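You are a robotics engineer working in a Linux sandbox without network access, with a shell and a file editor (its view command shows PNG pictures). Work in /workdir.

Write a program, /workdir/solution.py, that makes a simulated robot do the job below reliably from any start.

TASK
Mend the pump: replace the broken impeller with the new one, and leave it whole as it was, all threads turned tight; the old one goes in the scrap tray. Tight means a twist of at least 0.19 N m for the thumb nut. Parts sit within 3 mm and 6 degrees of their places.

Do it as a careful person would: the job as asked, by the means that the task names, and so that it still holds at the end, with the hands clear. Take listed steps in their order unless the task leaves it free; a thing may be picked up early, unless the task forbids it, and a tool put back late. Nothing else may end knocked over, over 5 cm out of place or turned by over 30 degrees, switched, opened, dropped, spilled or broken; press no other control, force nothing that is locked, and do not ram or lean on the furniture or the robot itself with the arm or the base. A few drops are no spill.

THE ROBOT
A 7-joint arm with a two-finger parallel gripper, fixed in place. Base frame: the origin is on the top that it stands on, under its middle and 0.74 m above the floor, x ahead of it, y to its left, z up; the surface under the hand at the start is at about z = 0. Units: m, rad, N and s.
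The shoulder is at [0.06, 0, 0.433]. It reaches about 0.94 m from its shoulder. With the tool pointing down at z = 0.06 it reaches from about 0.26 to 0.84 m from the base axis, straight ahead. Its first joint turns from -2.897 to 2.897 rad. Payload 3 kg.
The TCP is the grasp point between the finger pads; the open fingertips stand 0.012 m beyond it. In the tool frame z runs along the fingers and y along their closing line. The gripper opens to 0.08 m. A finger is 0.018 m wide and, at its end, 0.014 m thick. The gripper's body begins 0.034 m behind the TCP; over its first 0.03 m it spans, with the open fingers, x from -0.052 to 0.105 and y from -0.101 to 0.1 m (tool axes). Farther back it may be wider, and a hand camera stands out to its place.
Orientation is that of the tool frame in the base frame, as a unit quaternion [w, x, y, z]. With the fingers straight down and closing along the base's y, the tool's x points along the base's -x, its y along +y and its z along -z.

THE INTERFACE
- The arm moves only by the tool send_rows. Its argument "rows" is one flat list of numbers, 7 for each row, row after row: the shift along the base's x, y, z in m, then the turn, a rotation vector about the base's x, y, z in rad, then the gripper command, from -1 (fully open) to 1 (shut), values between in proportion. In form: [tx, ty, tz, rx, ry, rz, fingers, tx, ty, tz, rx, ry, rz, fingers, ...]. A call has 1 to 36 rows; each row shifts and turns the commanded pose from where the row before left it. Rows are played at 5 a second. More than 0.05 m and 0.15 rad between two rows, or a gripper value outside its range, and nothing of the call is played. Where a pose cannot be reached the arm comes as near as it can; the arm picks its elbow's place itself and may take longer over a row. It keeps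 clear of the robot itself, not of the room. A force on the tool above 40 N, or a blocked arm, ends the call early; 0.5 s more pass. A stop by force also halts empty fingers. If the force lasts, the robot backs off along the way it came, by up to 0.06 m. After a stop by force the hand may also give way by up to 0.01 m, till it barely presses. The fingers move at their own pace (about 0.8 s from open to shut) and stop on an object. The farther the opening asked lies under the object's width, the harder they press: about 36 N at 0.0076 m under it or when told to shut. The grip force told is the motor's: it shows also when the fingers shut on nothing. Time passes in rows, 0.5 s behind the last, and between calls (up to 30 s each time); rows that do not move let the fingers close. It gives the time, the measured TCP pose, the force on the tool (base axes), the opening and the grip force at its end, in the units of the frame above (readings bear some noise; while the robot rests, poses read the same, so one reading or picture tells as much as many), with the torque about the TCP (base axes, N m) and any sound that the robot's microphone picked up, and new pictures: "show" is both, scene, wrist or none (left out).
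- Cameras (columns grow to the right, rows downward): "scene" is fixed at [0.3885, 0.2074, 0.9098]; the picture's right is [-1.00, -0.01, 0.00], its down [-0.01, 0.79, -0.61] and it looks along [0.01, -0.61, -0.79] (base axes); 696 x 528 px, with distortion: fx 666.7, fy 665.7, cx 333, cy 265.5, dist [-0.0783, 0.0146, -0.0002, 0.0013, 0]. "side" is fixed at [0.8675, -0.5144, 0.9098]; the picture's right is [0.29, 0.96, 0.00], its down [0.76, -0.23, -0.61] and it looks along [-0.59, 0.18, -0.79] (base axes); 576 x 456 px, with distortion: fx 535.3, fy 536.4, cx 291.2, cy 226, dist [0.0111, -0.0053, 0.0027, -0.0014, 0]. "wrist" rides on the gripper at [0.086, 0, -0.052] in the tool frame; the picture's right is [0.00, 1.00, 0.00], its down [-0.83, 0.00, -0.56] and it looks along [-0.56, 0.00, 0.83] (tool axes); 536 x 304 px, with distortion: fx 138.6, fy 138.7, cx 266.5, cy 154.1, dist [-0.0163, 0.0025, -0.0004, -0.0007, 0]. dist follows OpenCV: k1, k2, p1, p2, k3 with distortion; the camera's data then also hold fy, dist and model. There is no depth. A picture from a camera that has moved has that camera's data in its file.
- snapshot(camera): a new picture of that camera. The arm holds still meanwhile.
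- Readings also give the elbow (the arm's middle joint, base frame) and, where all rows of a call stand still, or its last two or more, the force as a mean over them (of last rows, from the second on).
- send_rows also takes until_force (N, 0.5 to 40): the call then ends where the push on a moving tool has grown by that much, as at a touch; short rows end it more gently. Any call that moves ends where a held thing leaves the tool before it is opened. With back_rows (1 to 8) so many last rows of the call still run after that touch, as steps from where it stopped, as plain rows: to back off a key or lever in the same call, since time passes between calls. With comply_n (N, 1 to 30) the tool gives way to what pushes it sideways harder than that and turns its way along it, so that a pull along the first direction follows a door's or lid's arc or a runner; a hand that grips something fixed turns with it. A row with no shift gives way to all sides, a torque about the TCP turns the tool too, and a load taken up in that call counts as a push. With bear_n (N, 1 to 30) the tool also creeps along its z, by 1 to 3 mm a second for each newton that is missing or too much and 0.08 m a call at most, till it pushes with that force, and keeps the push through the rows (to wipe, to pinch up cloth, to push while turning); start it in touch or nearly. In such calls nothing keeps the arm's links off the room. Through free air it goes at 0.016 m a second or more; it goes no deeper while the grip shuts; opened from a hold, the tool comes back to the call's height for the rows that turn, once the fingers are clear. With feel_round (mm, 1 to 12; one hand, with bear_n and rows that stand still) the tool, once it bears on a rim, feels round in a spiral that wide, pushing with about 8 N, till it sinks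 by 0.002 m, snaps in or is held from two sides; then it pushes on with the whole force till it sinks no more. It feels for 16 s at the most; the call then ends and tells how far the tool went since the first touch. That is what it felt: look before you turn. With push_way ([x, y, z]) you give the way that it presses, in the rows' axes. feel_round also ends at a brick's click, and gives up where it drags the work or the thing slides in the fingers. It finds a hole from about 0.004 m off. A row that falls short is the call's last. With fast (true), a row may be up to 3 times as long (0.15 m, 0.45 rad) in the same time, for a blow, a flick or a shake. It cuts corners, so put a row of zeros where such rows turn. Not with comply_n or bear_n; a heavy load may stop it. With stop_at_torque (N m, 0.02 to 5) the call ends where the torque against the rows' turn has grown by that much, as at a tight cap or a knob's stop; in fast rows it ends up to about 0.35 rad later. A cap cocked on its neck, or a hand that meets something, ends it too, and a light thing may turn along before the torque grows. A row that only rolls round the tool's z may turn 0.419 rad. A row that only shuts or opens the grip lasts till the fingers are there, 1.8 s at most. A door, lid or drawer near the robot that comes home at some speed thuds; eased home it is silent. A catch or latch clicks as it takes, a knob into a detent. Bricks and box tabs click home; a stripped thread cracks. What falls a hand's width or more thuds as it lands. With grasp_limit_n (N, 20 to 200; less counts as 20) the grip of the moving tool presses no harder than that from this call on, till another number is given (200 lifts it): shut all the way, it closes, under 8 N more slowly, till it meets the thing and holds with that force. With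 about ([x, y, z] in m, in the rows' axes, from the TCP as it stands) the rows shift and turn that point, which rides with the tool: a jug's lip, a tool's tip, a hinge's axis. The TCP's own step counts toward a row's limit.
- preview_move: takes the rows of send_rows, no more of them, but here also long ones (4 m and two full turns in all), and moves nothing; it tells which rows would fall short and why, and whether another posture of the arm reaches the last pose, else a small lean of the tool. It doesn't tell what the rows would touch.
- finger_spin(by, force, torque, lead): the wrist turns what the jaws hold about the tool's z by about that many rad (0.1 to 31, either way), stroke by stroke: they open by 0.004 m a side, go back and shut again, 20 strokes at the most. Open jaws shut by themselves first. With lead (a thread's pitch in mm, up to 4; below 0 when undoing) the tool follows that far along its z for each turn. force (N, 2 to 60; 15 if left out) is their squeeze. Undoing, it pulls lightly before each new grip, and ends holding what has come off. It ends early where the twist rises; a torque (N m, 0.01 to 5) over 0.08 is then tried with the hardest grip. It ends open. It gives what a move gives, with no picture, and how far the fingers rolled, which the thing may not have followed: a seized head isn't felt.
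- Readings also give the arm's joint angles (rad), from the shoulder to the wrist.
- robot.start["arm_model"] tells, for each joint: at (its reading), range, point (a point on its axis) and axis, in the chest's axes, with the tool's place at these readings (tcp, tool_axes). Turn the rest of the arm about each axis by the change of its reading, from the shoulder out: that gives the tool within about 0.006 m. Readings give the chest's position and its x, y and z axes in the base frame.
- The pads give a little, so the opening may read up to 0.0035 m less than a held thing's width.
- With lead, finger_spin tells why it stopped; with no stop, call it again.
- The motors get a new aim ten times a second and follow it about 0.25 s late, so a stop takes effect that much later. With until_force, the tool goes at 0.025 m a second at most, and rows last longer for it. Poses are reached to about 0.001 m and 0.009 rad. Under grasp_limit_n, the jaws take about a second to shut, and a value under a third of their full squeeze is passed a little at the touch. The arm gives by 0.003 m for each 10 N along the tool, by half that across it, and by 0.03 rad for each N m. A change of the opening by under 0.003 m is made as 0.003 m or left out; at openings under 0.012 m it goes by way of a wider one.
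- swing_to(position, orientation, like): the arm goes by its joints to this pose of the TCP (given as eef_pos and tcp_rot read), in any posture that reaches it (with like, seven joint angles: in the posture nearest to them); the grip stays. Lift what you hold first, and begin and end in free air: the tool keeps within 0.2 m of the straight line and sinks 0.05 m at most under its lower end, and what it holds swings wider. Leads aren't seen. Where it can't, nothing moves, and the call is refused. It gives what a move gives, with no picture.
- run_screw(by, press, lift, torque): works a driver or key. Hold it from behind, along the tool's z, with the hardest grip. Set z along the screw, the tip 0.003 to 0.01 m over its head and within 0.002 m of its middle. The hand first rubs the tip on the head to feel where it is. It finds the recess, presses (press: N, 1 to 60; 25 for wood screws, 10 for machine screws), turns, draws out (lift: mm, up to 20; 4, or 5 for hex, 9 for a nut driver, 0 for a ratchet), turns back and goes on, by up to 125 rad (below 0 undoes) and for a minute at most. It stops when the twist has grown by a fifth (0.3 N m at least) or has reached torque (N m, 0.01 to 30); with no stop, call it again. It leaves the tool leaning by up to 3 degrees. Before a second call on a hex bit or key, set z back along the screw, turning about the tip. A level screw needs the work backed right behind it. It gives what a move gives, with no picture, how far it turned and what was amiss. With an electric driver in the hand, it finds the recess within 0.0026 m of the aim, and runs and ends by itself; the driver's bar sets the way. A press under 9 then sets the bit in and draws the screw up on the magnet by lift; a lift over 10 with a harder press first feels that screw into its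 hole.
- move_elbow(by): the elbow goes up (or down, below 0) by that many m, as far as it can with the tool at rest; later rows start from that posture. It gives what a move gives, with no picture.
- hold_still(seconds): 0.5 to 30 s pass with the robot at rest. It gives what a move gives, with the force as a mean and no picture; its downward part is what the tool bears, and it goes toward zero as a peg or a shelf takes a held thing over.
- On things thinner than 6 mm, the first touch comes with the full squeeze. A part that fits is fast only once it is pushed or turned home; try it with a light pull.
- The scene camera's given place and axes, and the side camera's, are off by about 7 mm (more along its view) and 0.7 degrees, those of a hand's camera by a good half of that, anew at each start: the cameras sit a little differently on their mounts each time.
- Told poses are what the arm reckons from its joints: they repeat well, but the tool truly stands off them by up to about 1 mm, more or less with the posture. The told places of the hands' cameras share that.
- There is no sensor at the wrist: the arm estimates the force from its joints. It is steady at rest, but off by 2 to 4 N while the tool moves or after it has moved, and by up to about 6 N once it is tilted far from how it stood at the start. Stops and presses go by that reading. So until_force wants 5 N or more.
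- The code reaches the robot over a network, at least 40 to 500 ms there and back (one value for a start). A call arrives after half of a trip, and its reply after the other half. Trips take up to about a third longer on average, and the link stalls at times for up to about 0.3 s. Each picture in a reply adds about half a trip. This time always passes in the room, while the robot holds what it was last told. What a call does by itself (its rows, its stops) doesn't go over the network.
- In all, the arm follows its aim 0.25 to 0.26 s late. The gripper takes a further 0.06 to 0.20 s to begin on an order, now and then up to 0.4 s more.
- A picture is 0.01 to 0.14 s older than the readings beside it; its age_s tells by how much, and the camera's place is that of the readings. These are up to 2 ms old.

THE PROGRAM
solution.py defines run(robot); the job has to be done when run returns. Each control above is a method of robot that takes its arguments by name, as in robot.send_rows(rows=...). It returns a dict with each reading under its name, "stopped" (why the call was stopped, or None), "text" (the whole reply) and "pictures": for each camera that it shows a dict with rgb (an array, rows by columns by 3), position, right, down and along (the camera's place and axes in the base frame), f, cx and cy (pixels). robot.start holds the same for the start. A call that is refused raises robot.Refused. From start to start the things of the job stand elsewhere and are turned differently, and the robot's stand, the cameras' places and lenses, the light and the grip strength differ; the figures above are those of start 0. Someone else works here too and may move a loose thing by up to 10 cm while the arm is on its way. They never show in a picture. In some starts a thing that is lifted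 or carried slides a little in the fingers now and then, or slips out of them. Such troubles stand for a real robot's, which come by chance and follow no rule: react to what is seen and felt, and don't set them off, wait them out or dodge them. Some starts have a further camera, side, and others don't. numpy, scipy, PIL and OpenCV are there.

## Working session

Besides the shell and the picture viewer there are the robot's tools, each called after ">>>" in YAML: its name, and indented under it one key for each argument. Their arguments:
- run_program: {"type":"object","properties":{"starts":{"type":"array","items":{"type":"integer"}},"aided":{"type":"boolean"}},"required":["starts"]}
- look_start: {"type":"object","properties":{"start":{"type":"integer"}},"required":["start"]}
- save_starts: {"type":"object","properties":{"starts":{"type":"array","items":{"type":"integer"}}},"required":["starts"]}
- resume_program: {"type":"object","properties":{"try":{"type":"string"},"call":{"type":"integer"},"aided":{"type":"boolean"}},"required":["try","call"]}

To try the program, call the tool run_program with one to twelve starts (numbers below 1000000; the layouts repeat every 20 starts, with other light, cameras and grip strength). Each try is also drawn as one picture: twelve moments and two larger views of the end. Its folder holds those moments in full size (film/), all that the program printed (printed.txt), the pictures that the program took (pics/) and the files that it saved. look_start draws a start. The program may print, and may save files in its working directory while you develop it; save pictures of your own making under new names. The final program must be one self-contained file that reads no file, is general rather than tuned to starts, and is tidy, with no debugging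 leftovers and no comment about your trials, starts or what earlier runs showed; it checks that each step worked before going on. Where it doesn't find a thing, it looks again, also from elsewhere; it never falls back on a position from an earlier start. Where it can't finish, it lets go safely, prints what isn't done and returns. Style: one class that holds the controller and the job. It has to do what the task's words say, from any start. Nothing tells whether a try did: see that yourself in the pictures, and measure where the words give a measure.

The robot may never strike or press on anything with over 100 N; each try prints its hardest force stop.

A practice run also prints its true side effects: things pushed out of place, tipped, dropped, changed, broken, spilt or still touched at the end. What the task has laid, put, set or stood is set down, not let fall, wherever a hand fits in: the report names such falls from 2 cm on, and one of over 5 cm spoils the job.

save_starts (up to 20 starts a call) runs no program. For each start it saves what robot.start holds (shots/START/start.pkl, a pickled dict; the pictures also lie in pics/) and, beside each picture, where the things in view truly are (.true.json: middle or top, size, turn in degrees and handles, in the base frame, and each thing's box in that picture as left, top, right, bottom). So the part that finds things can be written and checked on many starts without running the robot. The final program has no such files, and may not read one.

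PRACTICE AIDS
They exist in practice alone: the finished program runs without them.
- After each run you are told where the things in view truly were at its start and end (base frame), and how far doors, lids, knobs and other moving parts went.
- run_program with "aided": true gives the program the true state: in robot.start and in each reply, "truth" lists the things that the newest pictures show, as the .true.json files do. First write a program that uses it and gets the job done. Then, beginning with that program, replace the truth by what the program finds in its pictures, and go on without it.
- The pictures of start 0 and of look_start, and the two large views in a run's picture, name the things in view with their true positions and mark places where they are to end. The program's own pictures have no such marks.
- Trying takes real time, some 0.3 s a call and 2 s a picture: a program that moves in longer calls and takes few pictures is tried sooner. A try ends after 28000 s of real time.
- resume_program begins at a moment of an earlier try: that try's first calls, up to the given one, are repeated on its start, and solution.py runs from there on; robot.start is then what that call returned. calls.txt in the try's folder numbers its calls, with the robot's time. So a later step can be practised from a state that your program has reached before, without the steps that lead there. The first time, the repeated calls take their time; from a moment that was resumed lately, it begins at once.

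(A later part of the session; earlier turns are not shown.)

```bash
cd /workdir; sed -n 1,420p ctl.py
```

```text
# The arm and the room that it needs.
SHOULDER = np.array([0.06, 0.0, 0.433])
ROBOT = [block(-0.21, 0.14, -0.13, 0.22, 0, 0.1), disc(0.085, 0.1, 0.5, ANY, SHOULDER[0])]
BODY = [(-0.033, 0.033, -0.102, 0.102, -0.11, -0.034), (-0.052, -0.033, -0.025, 0.025, -0.09, -0.034),
        (0.033, 0.105, -0.022, 0.022, -0.1, -0.034), (-0.07, 0.07, -0.07, 0.07, -0.2, -0.11)]
HIGH = 0.34
ROLL_RANGE = np.radians([80, 370])
PITCHES = np.radians(np.arange(-45, 71, 5))
STROKE = np.ptp(ROLL_RANGE) - 0.15
SHUT = 0.0
LEAD = 0.001
TIGHT = 0.3
PATIENCE = 12


def up(height):
    return np.array([0, 0, height, 0, 0])


def bearing(place):
    return np.arctan2(place[1] - SHOULDER[1], place[0] - SHOULDER[0])


def radius(place):
    return np.hypot(place[..., 0] - SHOULDER[0], place[..., 1] - SHOULDER[1])


def outward(place):
    return placed(yaw=bearing(place))[:3, 0]


def lean(place):
    """The outward lean that keeps the wrist far enough from the shoulder where the hand works near the base."""
    angles = np.arange(0, 0.7, 0.005)
    out = radius(place) + 0.207 * np.sin(angles) - 0.088 * np.cos(angles)
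    rise = place[2] + 0.207 * np.cos(angles) + 0.088 * np.sin(angles) - SHOULDER[2]
    angle = angles[np.argmax(np.minimum(np.hypot(out, rise), 0.228))]
    return placed(yaw=bearing(place), pitch=angle) @ placed(yaw=-bearing(place))


def tool_pose(stance):
    return placed(*stance[:3]) @ lean(stance) @ placed(yaw=stance[3], roll=PI) @ placed(pitch=stance[4])


def stance_of(pose):
    yaw = np.arctan2(pose[0, 1], -pose[1, 1])
    return np.array([*pose[:3, 3], yaw, np.arctan2(pose[:2, 2] @ (np.cos(yaw), np.sin(yaw)), -pose[2, 2])])


def within_roll(stance):
    """A list of this stance, with its yaw in the wrist's range; empty where it has no such yaw."""
    low, high = bearing(stance) + ROLL_RANGE
    yaw = low + (stance[3] - low) % (2 * PI)
    return [np.array([*stance[:3], yaw, stance[4]])] if yaw <= high else []


def back(stance, length):
    """The stance so far back along the fingers."""
    return stance - np.r_[tool_pose(stance)[:3, 2], 0, 0] * length


def between(start, end, step):
    """Stances from start, which is left out, to end, at most step and 0.12 rad apart."""
    count = max(np.linalg.norm((end - start)[:3]) / step, np.linalg.norm((end - start)[3:]) / 0.12, 1)
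    return list(np.linspace(start, end, int(np.ceil(count)) + 1)[1:])


def step_between(start, end):
    """The shift and the turn that lead from one pose to another."""
    return np.r_[(end - start)[:3, 3], Rotation.from_matrix(end[:3, :3] @ start[:3, :3].T).as_rotvec()]


def hand_points(gap):
    """Points that fill the hand and its cameras, in the tool frame."""
    boxes = list(BODY)
    for side in (-1, 1):
        boxes += [(-0.009, 0.009, side * gap / 2, side * (gap / 2 + 0.014), -0.008, 0.012),
                  (-0.012, 0.012, side * gap / 2, side * (gap / 2 + 0.026), -0.034, -0.018)]
    grids = [np.meshgrid(*(np.linspace(a, b, int(abs(b - a) / 0.016) + 2) for a, b in np.reshape(box, (3, 2)))) for box in boxes]
    return np.vstack([np.reshape(grid, (3, -1)).T for grid in grids])


def wrist(pose):
    """The middle of the arm's last bend, which stands off to one side behind the hand."""
    along, out = pose[:3, 2], outward(pose[:3, 3])
    side = out - along * (out @ along)
    return pose[:3, 3] - 0.207 * along - 0.088 * side / np.linalg.norm(side)


def distance(points, solids):
    """How far each point is from the nearest solid, at least; below 0 inside one."""
    return np.min([(points @ normals.T - offsets).max(-1) for normals, offsets in (faces(solid[0]) for solid in solids)], 0)


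def landing(part, in_hand):
    """(tilt, pitch) of the most upright way in which a part, held like this, can be set on the bench."""
    outer, hand = apply(in_hand, corners(part.solids)), hand_points(0)
    options = [(PI, 0.0)]
    for pitch in (*PITCHES, np.clip(np.arctan2(in_hand[0, 2], -in_hand[2, 2]), PITCHES[0], PITCHES[-1])):
        down = np.array([-np.sin(pitch), 0, np.cos(pitch)])
        if (outer @ down).max() - (hand @ down).max() > 0.003:
            options.append((np.arccos(np.clip(-in_hand[:3, 2] @ down, -1, 1)), pitch))
    return min(options, key=lambda option: option[0] + 0.2 * abs(option[1]))


def pinches(part):
    """(stance, width, square) for the ways to close the pads on a part; square ones leave it lying as it does."""
    points, body = apply(part.pose, skin(part.solids)), [block(*box) for box in BODY]
    axis, length = part.pose[:3, 2], corners(part.solids)[:, 2].max()
    yaws = np.arctan2(axis[1], axis[0]) + np.arange(12) * PI / 6
    for yaw, pitch, height, depth in product(yaws, PITCHES, np.arange(0.002, length, 0.005), (0, 0.006)):
        for stance in within_roll(back(np.array([*apply(part.pose, (0, 0, height)), yaw, pitch]), depth)):
            tool = tool_pose(stance)
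            local = apply(np.linalg.inv(tool), points)
            x, y, z = local.T
            on_pads, swept = y[(abs(x) < 0.005) & (abs(z - 0.002) < 0.0065)], y[(abs(x) < 0.012) & (z < 0.015)]
            if len(on_pads) and np.ptp(on_pads) > 0.012 and distance(local[z < -0.03], body).min(initial=1) > 0.003:
                width = 2 * abs(swept).max()
                if width < 0.066:
                    yield stance, width - 0.001, width < np.ptp(on_pads) + 0.004 and not 0.2 < abs(axis @ tool[:3, 1]) < 0.98


def turns_up(nut):
    return (nut.pose[2, 3] - nut.seat[2, 3]) / LEAD


def thing(name, solids, material, period, enough, bulk=(), **traits):
    """period: the turn after which it looks the same (0: any); enough: the score from which it counts as seen."""
    return SimpleNamespace(name=name, solids=solids, material=material, period=period, enough=enough, bulk=list(bulk) or solids,
                           pose=None, lost_at=None, fitted=False, fallen=False, **traits)


class PumpMender:
    """The controller and the job. A RuntimeError is a mishap, after which the step is tried anew."""

    def __init__(self, robot):
        self.robot = robot
        self.reading = robot.start
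        self.opening = 0.08
        self.mounts = {camera: np.eye(4) for camera in robot.start["pictures"]}
        self.held, self.in_hand, self.width = None, None, None
        self.chance = np.random.default_rng(0)
        pins = [disc(0.003, 0.06, 0.082, ANY, x) for x in (-STUD, 0, STUD)]
        self.pump = thing("pump", PUMP, WOOD, 2 * PI, 0.22, MOTOR + pins)
        self.tray = thing("scrap tray", TRAY, RED, PI, 0.3, TRAY_WALLS)
        side = np.array([(-0.21, -0.076, 0), (-0.21, 0.12, 0), (-0.21, 0.076, 0.264)])
        self.leaflet = thing("leaflet", LEAFLET, WHITE, 2 * PI, 0.15, [prism(side, side + (0.42, 0, 0), ANY)])
        # grip: the TCP's height over the part's foot; seat: its place on the pump; rest and mouth: the heights of its
        # foot where it comes to rest when it is slid on, and where it is clear of what it slides onto.
        self.nuts = [thing("thumb nut", NUT, BRASS, 0, 0.3, grip=0.048, width=0.025, seat=placed(x, 0, 0.066), rest=0.072, mouth=0.078)
                     for x in (STUD, -STUD)]
        self.housing = thing("housing", HOUSING, WHITE, 2 * PI, 0.3, grip=0.0325, width=0.058, seat=placed(z=0.06), rest=0.06, mouth=0.09)
        on_shaft = dict(grip=0.0285, width=0.014, seat=placed(z=0.064), rest=0.064, mouth=0.082)
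        self.old = thing("broken impeller", OLD_IMPELLER, WOOD, PI, 0.25, **on_shaft)
        self.new = thing("new impeller", NEW_IMPELLER, WHITE, PI / 2, 0.33, **on_shaft)
        self.things = [self.pump, self.tray, self.leaflet, *self.nuts, self.housing, self.old, self.new]

    # Moving

    @property
    def tool(self):
        pose = placed(*self.reading["eef_pos"])
        pose[:3, :3] = Rotation.from_quat(np.roll(self.reading["tcp_rot"], -1)).as_matrix()
        return pose

    @property
    def stance(self):
        """The measured stance; the last joint tells which full turn its yaw is in."""
        place = self.tool[:3, 3]
        stance = stance_of(lean(place).T @ self.tool)
        rough = bearing(place) + PI - self.reading["joint angles"][6]
        return np.array([*place, rough + wrapped(stance[3] - rough), stance[4]])

    def rows(self, steps):
        return [float(value) for step in steps for value in (*step, 1 - self.opening / 0.04)]

    def send(self, steps, **options):
        """Plays steps of shift and turn with the present opening. Tells whether it touched; any other stop is a mishap."""
        self.reading = self.robot.send_rows(rows=self.rows(steps), **options)
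        stopped = self.reading["stopped"]
        if self.held and (self.reading["finger_gap"] < self.width - 0.007 or "left the tool" in str(stopped)):
            part, self.held = self.held, None
            part.pose, part.fallen = self.tool @ self.in_hand, True
            self.opening = min(self.width + 0.016, 0.08)
            self.lose(part, "slipped out of the fingers")
        if stopped and not options:
            raise RuntimeError(f"the arm was {stopped}")
        return bool(stopped)

    def grip(self, opening):
        self.opening = min(opening, 0.08)
        self.send([np.zeros(6)])

    def roll(self, angle):
        count = int(abs(angle) / 0.41) + 1
        self.send([(0, 0, 0, 0, 0, angle / count)] * count)

    def move(self, *stances, step=0.035, **options):
        """Goes straight from stance to stance, and tells whether it touched."""
        ends = [self.stance, *stances]
        poses = [tool_pose(stance) for start, end in zip(ends, ends[1:]) for stance in between(start, end, step)]
        while poses:
            steps, last = [], self.tool
            while poses and len(steps) < 30:
                whole, last = step_between(last, poses[0]), poses.pop(0)
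                parts = int(np.linalg.norm(whole[3:]) / 0.145) + 1
                steps += [whole / parts] * parts
            if self.send(steps, **options):
                return True
            if "out of reach" in self.reading["text"] and np.any(abs(step_between(self.tool, last)) > np.repeat((0.01, 0.1), 3)):
                raise RuntimeError("the arm does not reach that far")
        return False

    def rise(self, height):
        if self.stance[2] < height - 0.005:
            self.move(self.stance + up(height - self.stance[2]), step=0.02)

    def lower(self, stance):
        """Feels its way down to a stance, and tells how far above it the hand has come to bear on something."""
        for _ in range(4):
            before = self.stance[2]
            if not self.move(stance, step=0.003, until_force=6) or before - self.stance[2] < 0.003:
                break
        return self.stance[2] - stance[2]

    def untwist(self):
        """Swings the upper arm back to its middle, from which it strays when the hand rolls high up."""
        if abs(self.reading["joint angles"][2]) > 0.9:
            like = [bearing(self.stance), 0, 0, 2.4, 0, 0.8, bearing(self.stance) + PI - self.stance[3]]
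            with suppress(self.robot.Refused):
                self.reading = self.robot.swing_to(position=self.reading["eef_pos"], orientation=self.reading["tcp_rot"],
                                                   like=[float(angle) for angle in like])

    def around(self, *but):
        """The solids of all things whose place is known, except these and what is in the hand."""
        known = [each for each in self.things if each.pose is not None and not any(each is one for one in (*but, self.held))]
        return ROBOT + [solid for each in known for solid in moved(each.pose, each.bulk)]

    def clearance(self, stances, *but):
        """The least room round the hand and what it holds in these stances; room over the bench counts threefold."""
        hand, poses = hand_points(self.width if self.held else self.opening), [tool_pose(stance) for stance in stances]
        ball = 0.07 * np.vstack([np.eye(3), -np.eye(3)])
        points = np.vstack([apply(pose, hand) for pose in poses] + [wrist(pose) + ball for pose in poses if pose[2, 2] > -0.9])
        over_bench = 3 * points[:, 2].min()
        if self.held:
            points = np.vstack([points, *(apply(pose @ self.in_hand, corners(self.held.solids)) for pose in poses)])
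        return min(distance(points, self.around(*but)).min(), over_bench)

    def reaches(self, goal):
        """Whether the arm can go up, across and down to a stance, and back along the fingers, without stretching."""
        if any(np.linalg.norm(wrist(tool_pose(back(goal, length))) - SHOULDER) > 0.7 for length in (0, 0.05)):
            return False
        ends = [self.stance, *(stance + up(max(self.stance[2], goal[2] + 0.1) - stance[2]) for stance in (self.stance, goal)), goal]
        poses = [self.tool] + [tool_pose(stance) for start, end in zip(ends, ends[1:]) for stance in np.linspace(start, end, 7)[1:]]
        return "fall short" not in self.robot.preview_move(rows=self.rows(map(step_between, poses, poses[1:])))["text"]

    def travel(self, goal):
        """Goes to a stance: up no higher than it takes to pass clear of everything, across, and down."""
        start = self.stance
        lowest = max(start[2], goal[2], HIGH * (abs(self.reading["joint angles"][2]) > 1.4))
        for height in np.arange(lowest, max(lowest, HIGH) + 0.02, 0.015):
            first, last = (stance + up(height - stance[2]) for stance in (start, goal))
            if self.clearance([first, *between(first, last, 0.015)]) > 0.012:
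                break
        bends = [stance for stance, end in ((first, start), (last, goal)) if stance[2] > end[2]]
        step = 0.02 if self.held else 0.035
        while bends and height > HIGH - 0.01:
            self.move(bends.pop(0), step=step)
            self.untwist()
        self.move(*bends, goal, step=step)

    @staticmethod
    def stances(pose, in_hand, period):
        """All stances within the wrist's range that put a part, held like this, at this pose or one that looks the same."""
        turns = np.arange(0, 2 * PI - 1e-6, period or PI / 12)
        return [stance for turn in turns for stance in within_roll(stance_of(pose @ placed(yaw=turn) @ np.linalg.inv(in_hand)))]

    def ranked(self, stances, *but):
        """Those of these stances that leave room for the hand, the roomiest that need the least turning first."""
        rooms = [self.clearance([stance, stance + up(0.03)], *but) for stance in stances]
        turns = [abs(stance[3] - self.stance[3]) + 2 * abs(stance[3] - bearing(stance) - ROLL_RANGE.mean()) for stance in stances]
        return [stances[i] for i in np.argsort(0.0003 * np.array(turns) - np.minimum(rooms, 0.025)) if rooms[i] > 0.002]

    def roomiest(self, stances, *but):
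        for stance in self.ranked(stances, *but):
            return stance
        raise RuntimeError("there is no room for the hand")

    # Seeing

    def look(self, camera="wrist"):
        picture = self.robot.snapshot(camera=camera)["pictures"][camera]
        hand = moved(self.tool, gripper(self.reading["finger_gap"]))
        return make_view(picture, hand, self.mounts[camera])

    @staticmethod
    def lose(wanted, why):
        """Notes that a thing will have to be looked for."""
        wanted.lost_at, wanted.pose, wanted.fitted = wanted.pose[:3, 3], None, False
        raise RuntimeError(f"the {wanted.name} {why}")

    def spot(self, wanted, view, places=None):
        """(score, pose) for the likeliest places of a thing that stands on the bench in this view."""
        others = self.around(wanted) if self.pump.pose is not None and wanted is not self.pump else ROBOT
        places = blobs(view, wanted.solids, wanted.material, others) if places is None else places
        return [entry for entry in settle([view], wanted.solids, wanted.period, places, others) if entry[0] >= wanted.enough]

    def recheck(self, wanted):
        """Measures a thing on the bench anew with the hand camera; tells whether it is still about where it was."""
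        found = self.spot(wanted, self.look(), [wanted.pose[:2, 3]])
        if found:
            wanted.pose = found[0][1]
        return bool(found)

    def confirm(self, part):
        """Checks with the hand camera that a part is where it has been put."""
        others = self.around(part)
        view = against(self.look(), others)
        score, pose = max((refine([view], part.solids, part.period, part.pose @ placed(yaw=turn), others)
                           for turn in (np.arange(0, part.period, PI / 8) if 0 < part.period <= PI else [0])), key=lambda entry: entry[0])
        if score < 0.25 or np.linalg.norm((pose - part.pose)[:3, 3]) > 0.005 or pose[2, 2] < 0.98:
            self.lose(part, "is not as it was put")

    def lookouts(self):
        """Moves the hand from one high point of view to the next, beginning where it is."""
        yield
        middle = self.stance if self.pump.pose is None else self.pump.pose[:3, 3]
        for swing, reach, roll in ((0, 0.45, 4.0), (0.55, 0.42, 2.3), (-0.55, 0.42, 5.5), (0, 0.62, 3.1), (0, 0.33, 6.2), (1.1, 0.42, 3.1), (-1.1, 0.42, 3.1)):
            angle = np.clip(bearing(middle) + swing, -2.4, 2.4)
            self.travel(np.array([*SHOULDER[:2] + reach * np.array([np.cos(angle), np.sin(angle)]), HIGH, angle + roll, 0]))
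            self.untwist()
            yield

    def search(self, wanted, wrong=()):
        """Finds a standing thing with any camera, from elsewhere too if need be, leaving out places that have proved wrong."""
        wanted.pose = None
        for _ in self.lookouts():
            found = [entry for camera in self.mounts for entry in self.spot(wanted, self.look(camera))
                     if all(np.linalg.norm(entry[1][:2, 3] - place) > 0.02 for place in wrong)]
            if found:
                wanted.pose = max(found, key=lambda entry: entry[0])[1]
                return
        raise LookupError(f"the {wanted.name} is nowhere to be seen")

    def approach(self, wanted, stance_for):
        """Brings the hand to stance_for() at a standing thing, which the hand camera must then confirm."""
        wrong = []
        for _ in range(6):
            if wanted.pose is None:
                self.search(wanted, wrong[1:])
            self.travel(stance_for())
            if self.recheck(wanted):
                return
            wrong.append(wanted.pose[:2, 3])
            wanted.pose = None
        raise RuntimeError(f"the {wanted.name} is not where it seemed to be")

    def circle(self, place, height, others):
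        """Three close views of a place from all round."""
        views, first = [], self.chance.uniform(1.5, 2.1)
        place = place - outward(place) * max(radius(place) - 0.75, 0)
        for roll in first + np.arange(3) * 2 * PI / 3:
            stance = np.array([*place[:2], place[2] + height, bearing(place) + roll, 0])
            while stance[2] < HIGH and self.clearance([stance]) < 0.012:
                stance[2] += 0.01
            self.travel(stance)
            views.append(against(self.look(), others))
        return views

    def examine(self, part, place, views):
        """Looks closely for a part near a place, however it lies, and tells whether it is there. Adds to the views."""
        others, self.opening = self.around(part), 0.08
        for _ in range(2):
            views += self.circle(place, min(0.04 + extent(part.solids) / 2, 0.09), others)
            spots = clumps(views[-3:], part.solids, part.material, place, 0.06)
            if not spots or spots[0][0] < 0.1:
                break
            shift, place = np.linalg.norm(spots[0][1] - place), spots[0][1]
            if shift > 0.03:
                continue
            score, pose = tumbled(views[-3:], part.solids, part.material, part.period, place, others)
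            if score > 0.3:
                self.note(part, pose)
                return True
        self.rise(0.2)
        return False

    def note(self, part, pose):
        """Takes a measured pose as the part's, and sees whether that is on its seat or upright on the bench."""
        seat = self.pump.pose @ part.seat
        off = np.linalg.inv(seat) @ pose
        part.fitted = bool(np.hypot(*off[:2, 3]) < 0.004 and -0.004 < off[2, 3] < part.rest - part.seat[2, 3] + 0.004
                           and off[2, 2] > 0.985 and (part is not self.housing or abs(heading(off)) < 0.15))
        if part.fitted:
            pose = placed(*seat[:2, 3], np.clip(pose[2, 3], seat[2, 3], part.rest), heading(seat if part is self.housing else pose))
        elif pose[2, 2] > 0.985 and pose[2, 3] < 0.004:
            pose = placed(*pose[:2, 3], 0, heading(pose))
        part.pose = pose

    def hunt(self, part):
        """Finds a part that has fallen or been moved: near where it was lost, or wherever the cameras agree on its colour."""
        self.rise(0.2)
        others, views, tried = self.around(part), [], []
        sky = np.array([*part.lost_at[:2], 1])
        below = sky - (0, 0, min(cast(sky, sky[None] * (1, 1, 0), others)[0][0], 1) - 0.02)
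        for _ in self.lookouts():
            views += [against(self.look(camera), others) for camera in self.mounts]
            spots = [(score * (1 + np.exp(-np.linalg.norm((place - part.lost_at)[:2]) / 0.08)), place)
                     for score, place in clumps(views[-12:], part.solids, part.material, part.lost_at, 0.4)]
            for _, place in sorted([*spots, (0.2, below)], key=lambda entry: -entry[0]):
                if all(np.linalg.norm((place - other)[:2]) > 0.02 for other in tried) and radius(place) < 0.85:
                    if self.examine(part, place, views):
                        return
                    tried.append(place)
                    break
        raise LookupError(f"the {part.name} is nowhere to be seen")

    def over_pump(self, height, roll):
        return np.array([*self.pump.pose[:2, 3], height, bearing(self.pump.pose[:3, 3]) + roll, 0])
```

```bash
cd /workdir; sed -n 420,780p ctl.py
```

```text
    def survey(self, pump):
        """Finds the pump, measures it and the cameras' mounts from all round, and finds the leaflet that stands behind it."""
        self.rise(HIGH)
        self.approach(pump, lambda: self.over_pump(HIGH, PI))
        self.untwist()
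        fixed = {camera: self.look(camera) for camera in self.mounts if camera != "wrist"}
        views = [self.look()]
        for height, roll in ((0.15, PI), (0.15, PI / 2), (0.15, 1.5 * PI), (0.15, 2 * PI), (0.24, 1.5 * PI)):
            self.move(self.over_pump(height, roll))
            views.append(self.look())
        rough = pump.pose

        def pose_of(p):
            return rough @ placed(p[0], p[1], 0, p[2])

        def mount_of(p):
            return placed(*p[3:])

        spread = (0.01, 0.01, 0.05, 0.005, 0.005, 0.005, 0.007, 0.007, 0.007)
        p, share = fit(views, PUMP, pose_of, spread, (12, 10, 8, 6, 4, 3, 2, 2, 1.5, 1.5), mount_of=mount_of)
        if share < 0.45:
            self.lose(pump, "could not be measured")
        pump.pose = pose_of(p)
        self.mounts["wrist"] = self.mounts["wrist"] @ mount_of(p)
        views = [{**view, "camera": view["camera"] @ mount_of(p)} for view in views[::5]]
        for part in (*self.nuts, self.housing, self.old):
            part.pose, part.fitted = pump.pose @ part.seat, True
        for camera, view in fixed.items():
            for _, seen in self.spot(pump, view, [pump.pose[:2, 3]]):
                shift = placed(*(pump.pose - seen)[:3, 3] @ view["camera"][:3, :3])
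                self.mounts[camera], view["camera"] = self.mounts[camera] @ shift, view["camera"] @ shift
        ring = pump.pose[:2, 3] + 0.32 * np.array([(np.cos(a), np.sin(a)) for a in np.arange(12) * PI / 6])
        score, pose = settle([*views, *fixed.values()], LEAFLET, 2 * PI, ring, keep=3)[0]
        self.leaflet.pose = pose if score >= self.leaflet.enough else None

    def feel_in_hand(self):
        """Measures how the held part sits in the fingers now."""
        view, tool, part, fits = self.look(), self.tool, self.held, []
        slides = np.diag((0.005, 0, 0.005, 0.17, 0.2))[[0, 2, 3, 4]]

        def held_as(p):
            return placed(*p[:3], 0, p[3]) @ self.in_hand @ placed(yaw=p[4] * bool(part.period))

        for slide in (np.zeros(5), *slides, *-slides):
            p, share = fit([view], part.solids, lambda p: tool @ held_as(slide + p), (0.003, 0.0005, 0.001, 0.03, 0.03), (6, 4, 3, 2, 1.5, 1.5))
            fits.append((share - 0.04 * slide.any(), slide + p))
        share, p = max(fits, key=lambda entry: entry[0])
        if share > 0.35:
            self.in_hand = held_as(p * (1, 0, 1, abs(p[3]) > 0.025, 1))

    def free_places(self, part):
        """Bare places on the bench near the pump, as well away from its edge and from all else as can be had, best first."""
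        cell = 0.01
        ticks = np.arange(-0.5, 0.5, cell)
        grid = np.dstack(np.meshgrid(ticks, ticks, [0.0])) + self.pump.pose[:3, 3]
        away = np.linalg.norm(grid - self.pump.pose[:3, 3], axis=2)
        bare, open_to_try = np.zeros(away.shape, bool), (away > 0.16) & (away < 0.4) & (radius(grid) > 0.32) & (radius(grid) < 0.74)
        if self.leaflet.pose is not None:
            open_to_try &= distance(grid, moved(self.leaflet.pose, self.leaflet.bulk)) > 0.11
        for _ in self.lookouts():
            for view in map(self.look, self.mounts):
                bare |= cv2.blur(sample(view["likeness"][TOP], project(view, grid)), (2, 2)) > 0.3
            free = (bare & (distance(grid, self.around()) > 0.005)).astype(np.uint8)
            room = cell * cv2.distanceTransform(free, cv2.DIST_L2, 5) - extent(part.solids) / 2
            while (usable := open_to_try & (room > 0.025)).any():
                place = grid[usable][np.argmax((np.minimum(room, 0.055) - 0.3 * away)[usable])]
                yield place
                open_to_try &= np.linalg.norm(grid - place, axis=2) > 0.04

    # Handling

    def grips(self, part):
        """The usual stances for gripping an upright part: the housing along its ears, the others any way round."""
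        square = np.linalg.inv(placed(z=part.grip, yaw=PI / 2, roll=PI))
        stances = self.stances(part.pose, square, PI if part is self.housing else 0)
        seat = self.pump.pose @ part.seat
        return [s for s in stances if self.stances(seat, np.linalg.inv(tool_pose(s)) @ part.pose, part.period)]

    def close_on(self, part, width, exact=True):
        self.grip(SHUT)
        if not (width - 0.005 if exact else 0.009) < self.reading["finger_gap"] < width + 0.004:
            self.grip(width + 0.016)
            self.lose(part, "is not between the fingers")
        self.held, self.width = part, self.reading["finger_gap"]
        self.in_hand = np.linalg.inv(self.tool) @ part.pose
        self.in_hand[1, 3] -= apply(self.in_hand, corners(part.solids)[:, 2].mean() * np.eye(3)[2])[1]

    def lift(self, length):
        """Draws the held part gently up and away from where it was."""
        part = self.held
        if self.move(back(self.stance, length / 2) + up(length / 2), step=0.005, until_force=15):
            self.let_go()
            self.lose(part, "is stuck")
        part.pose, part.fitted = None, False

    def let_go(self):
        part, self.held = self.held, None
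        part.pose = self.tool @ self.in_hand
        self.grip(self.width + 0.016)
        self.move(back(self.stance, 0.045), step=0.015)

    def set_down(self, stance):
        self.move(stance + up(0.012))
        self.lower(stance - up(0.008))
        self.held.fallen = False
        self.let_go()

    def put_down(self):
        """Sets the held part on a free place, as upright as the grip allows."""
        part = self.held
        self.feel_in_hand()
        tilt, pitch = landing(part, self.in_hand)
        lying = placed(roll=PI) @ placed(pitch=pitch) @ self.in_hand
        outer = apply(lying, corners(part.solids))
        for place in self.free_places(part):
            stances = [np.array([*place[:2], -outer[:, 2].min(), yaw, pitch]) for yaw in bearing(place) + np.linspace(*ROLL_RANGE, 20)]
            for stance in self.ranked(stances):
                if abs(pitch) < 0.3 or self.clearance([stance, back(stance, 0.045)]) > 0.008 and self.reaches(stance):
                    self.travel(stance + up(0.02))
                    self.set_down(stance)
                    if tilt > 0.15 or not self.recheck(part):
                        part.lost_at, part.pose = part.pose[:3, 3], None
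                    return
        raise RuntimeError(f"there is no free place for the {part.name}")

    def best_pinch(self, part):
        """(stance, width, square) of the pinch with room for the hand that lets a part be set down most upright."""
        options, best = [], (np.inf, None)
        for stance, width, square in pinches(part):
            tilt, pitch = landing(part, np.linalg.inv(tool_pose(stance)) @ part.pose) if square else (PI, 0)
            off_middle = np.linalg.norm(stance[:3] - apply(part.pose, corners(part.solids).mean(0)))
            cost = tilt + 0.2 * (abs(stance[4]) + abs(pitch)) + 5 * off_middle + 0.08 * self.chance.random()
            options.append((cost, stance, width, square))
        for cost, stance, width, square in sorted(options, key=lambda option: option[0]):
            if cost > best[0]:
                break
            self.opening = min(width + 0.014, 0.08)
            room = self.clearance([back(stance, length) for length in (0, 0.02, 0.05)], part)
            cost += 0.025 * max(0.008 / room - 1, 0) ** 2 if room > 0.001 else np.inf
            if cost < best[0] and self.reaches(stance):
                best = cost, (stance, width, square)
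        return best[1] or self.lose(part, "leaves no room for the fingers")

    def set_right(self, part):
        """Takes a part that lies tipped, raised or hemmed in, and sets it down on a free place."""
        stance, width, square = self.best_pinch(part)
        self.opening = min(width + 0.014, 0.08)
        self.travel(back(stance, 0.05))
        if self.lower(stance) > 0.003:
            self.move(back(stance, 0.05), step=0.015)
            self.lose(part, "cannot be reached")
        self.close_on(part, width, square)
        self.lift(0.03)
        self.rise(0.1)
        self.put_down()

    def make_ready(self, part):
        """Sees to it that a part is on its seat, or upright on the bench with room for the usual grip."""
        for _ in range(5):
            if part.pose is None:
                self.hunt(part)
            self.opening = min(part.width + 0.024, 0.08)
            stands = np.allclose(part.pose[2], (0, 0, 1, 0)) and 0.25 < radius(part.pose[:3, 3]) < 0.76
            if part.fitted or stands and self.ranked(self.grips(part), part):
                return
            self.set_right(part)
        raise RuntimeError(f"the {part.name} does not stay upright")

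    def pick_up(self, part):
        """Takes a part from the bench, with a last look before the fingers close, since it may be moved meanwhile."""
        self.travel(self.roomiest(self.grips(part), part) + up(0.045))
        if not self.recheck(part):
            self.lose(part, "is not where it was")
        stance = self.roomiest(self.grips(part), part)
        self.travel(stance + up(0.045))
        self.move(stance + up(0.03))
        if self.lower(stance) > 0.003 or not self.recheck(part) or np.linalg.norm(part.pose[:2, 3] - stance[:2]) > 0.004:
            self.lose(part, "is not between the fingers")
        self.close_on(part, part.width)
        self.lift(0.02)

    def reach_fitted(self, part):
        self.opening = part.width + 0.015
        stance = self.roomiest(self.grips(part), part, self.pump, self.housing)
        self.travel(stance + up(0.045))
        self.move(stance + up(0.03))
        if self.lower(stance) > 0.003:
            raise RuntimeError(f"something is in the way of the {part.name}")

    def grip_nut(self, nut, angle, turns):
        """Grips a nut that stands so many turns above its seat, with the wrist free to roll by this angle."""
        place = (self.pump.pose @ nut.seat)[:3, 3] + (0, 0, LEAD * turns)
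        low, high = bearing(place) + ROLL_RANGE
        if not low <= self.stance[3] + angle <= high:
            self.roll((low if angle > 0 else high) - self.stance[3])
        nut.pose = placed(*place)
        self.move(np.array([*place, self.stance[3], 0]) + up(nut.grip))
        unloaded = self.reading["wrist_torque"][2]
        self.close_on(nut, nut.width)
        return unloaded

    def ease(self, nut):
        """Opens the fingers round a nut, and tells how much tightening twist that took off the wrist."""
        loaded, self.held = self.reading["wrist_torque"][2], None
        self.grip(nut.width + 0.01)
        return loaded - self.reading["wrist_torque"][2]

    def unscrew(self, nut):
        for turns in np.arange(turns_up(nut), 14, STROKE / (2 * PI)):
            self.grip_nut(nut, STROKE, min(turns + 0.5, 6.5))
            self.roll(STROKE)
            before = self.stance
            if turns > 5:
                if not self.move(before + up(0.006), step=0.002, until_force=8):
                    return
                self.move(before)
            self.ease(nut)
        raise RuntimeError("the thumb nut does not come off")

    def screw_down(self, nut):
        """Runs a nut down in long strokes, then on in short steps until it has twice borne well over the twist asked for."""
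        turns, tight = turns_up(nut), 0
        while turns > 0.7:
            turns -= STROKE / (2 * PI)
            self.grip_nut(nut, -STROKE, turns)
            self.roll(-STROKE)
            self.ease(nut)
        for _ in range(14):
            steps = [-0.09] * 7 if tight else [-1.6] + [-0.09] * 6
            unloaded = self.grip_nut(nut, sum(steps), 0)
            for step in steps:
                self.roll(step)
                if self.reading["wrist_torque"][2] - unloaded > TIGHT + 0.1:
                    break
            tight = tight + 1 if self.ease(nut) > TIGHT else 0
            if tight == 2:
                return
        raise RuntimeError("the thumb nut does not get tight")

    def take(self, part):
        """Gets a part into the hand, from the pump or from the bench."""
        self.make_ready(part)
        if not part.fitted:
            return self.pick_up(part)
        self.reach_fitted(part)
        if part.solids is NUT:
            self.unscrew(part)
        else:
            self.close_on(part, part.width)
        self.lift(part.mouth + 0.012 - (self.tool @ self.in_hand)[2, 3])

    def slide_on(self, part):
        """Lowers the held part onto its stud or shaft, feeling round for it if it does not go on at once."""
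        seat = self.pump.pose @ placed(z=part.rest - part.seat[2, 3]) @ part.seat
        above = up(part.mouth + 0.01 - part.rest)
        self.travel(self.roomiest(self.stances(seat, self.in_hand, part.period), self.pump, self.housing) + above)
        for _ in range(3):
            self.feel_in_hand()
            stances = [stance for stance in self.stances(seat, self.in_hand, part.period) if abs(stance[3] - self.stance[3]) < 0.8]
            if not stances:
                break
            stance = min(stances, key=lambda stance: abs(stance[3] - self.stance[3]))
            self.move(stance + above)
            if self.lower(stance - up(0.004)) > 0.007:
                self.send([np.zeros(6)] * 3, bear_n=8, feel_round=4)
                self.lower(self.stance + up(stance[2] - 0.004 - self.stance[2]))
            if self.stance[2] < stance[2] + 0.003:
                part.pose, part.fitted, part.fallen = seat, True, False
                return
            self.rise(stance[2] + above[2])
        raise RuntimeError(f"the {part.name} does not go on")

    # The job

    def take_off(self, part):
        self.make_ready(part)
        while part.fitted:
            self.take(part)
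            self.put_down()
            self.make_ready(part)

    def scrap(self, part):
        """Sets a part down in the tray, unless it has been set down there already."""
        def in_tray():
            pose = placed(*0.008 * outward(self.tray.pose[:3, 3]) + (0, 0, 0.004)) @ self.tray.pose
            return self.roomiest(self.stances(pose, self.in_hand, 0), self.tray)

        if part.pose is None:
            self.hunt(part)
        if not part.fallen and self.tray.pose is not None and distance(part.pose[:3, 3] * (1, 1, 0) + (0, 0, 0.01), moved(self.tray.pose, TRAY)) < -0.005:
            return
        self.take(part)
        self.approach(self.tray, lambda: in_tray() + up(0.08))
        self.feel_in_hand()
        self.approach(self.tray, lambda: in_tray() + up(0.04))
        self.set_down(in_tray())
        self.confirm(part)

    def refit(self, part):
        self.make_ready(part)
        if not part.fitted:
            self.take(part)
            self.slide_on(part)
            self.let_go()
            self.confirm(part)

    def tighten(self, nut):
        self.refit(nut)
        seen_down = turns_up(nut) < 2
        self.reach_fitted(nut)
        self.screw_down(nut)
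        self.move(self.stance + up(0.045), step=0.015)
        if not seen_down:
            self.confirm(nut)

    def leave(self, pump):
        self.back_off()
        self.rise(0.3)

    def back_off(self):
        """After a mishap: gets the hand empty and up."""
        if self.held and self.held.fitted:
            self.let_go()
        if self.held:
            self.rise(min(self.stance[2] + 0.02, 0.16))
            self.put_down()
        self.grip(self.opening)
        self.rise(0.16)

    def persist(self, step, subject):
        """Does a step, backing off and trying anew after each mishap. Tells whether it is done."""
        patience = PATIENCE
        while patience > 0:
            try:
                if patience < PATIENCE:
                    self.back_off()
                step(subject)
                return True
            except (RuntimeError, LookupError, self.robot.Refused) as mishap:
                print(f"Mishap: {mishap}.")
                patience -= PATIENCE / 2 if isinstance(mishap, LookupError) else 1
        return False

    def mend(self):
        steps = [(self.survey, self.pump), (self.search, self.tray), (self.search, self.new),
                 *((self.take_off, part) for part in (*self.nuts, self.housing)), (self.scrap, self.old),
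                 (self.refit, self.new), (self.refit, self.housing), *((self.tighten, nut) for nut in self.nuts)]
        while steps and self.persist(*steps[0]):
            steps.pop(0)
        self.persist(self.leave, self.pump)
        undone = ", ".join(f"{step.__name__.replace('_', ' ')} the {subject.name}" for step, subject in steps)
        print(f"Not done: {undone}." if undone else "The pump is mended.")


def run(robot):
    PumpMender(robot).mend()
```

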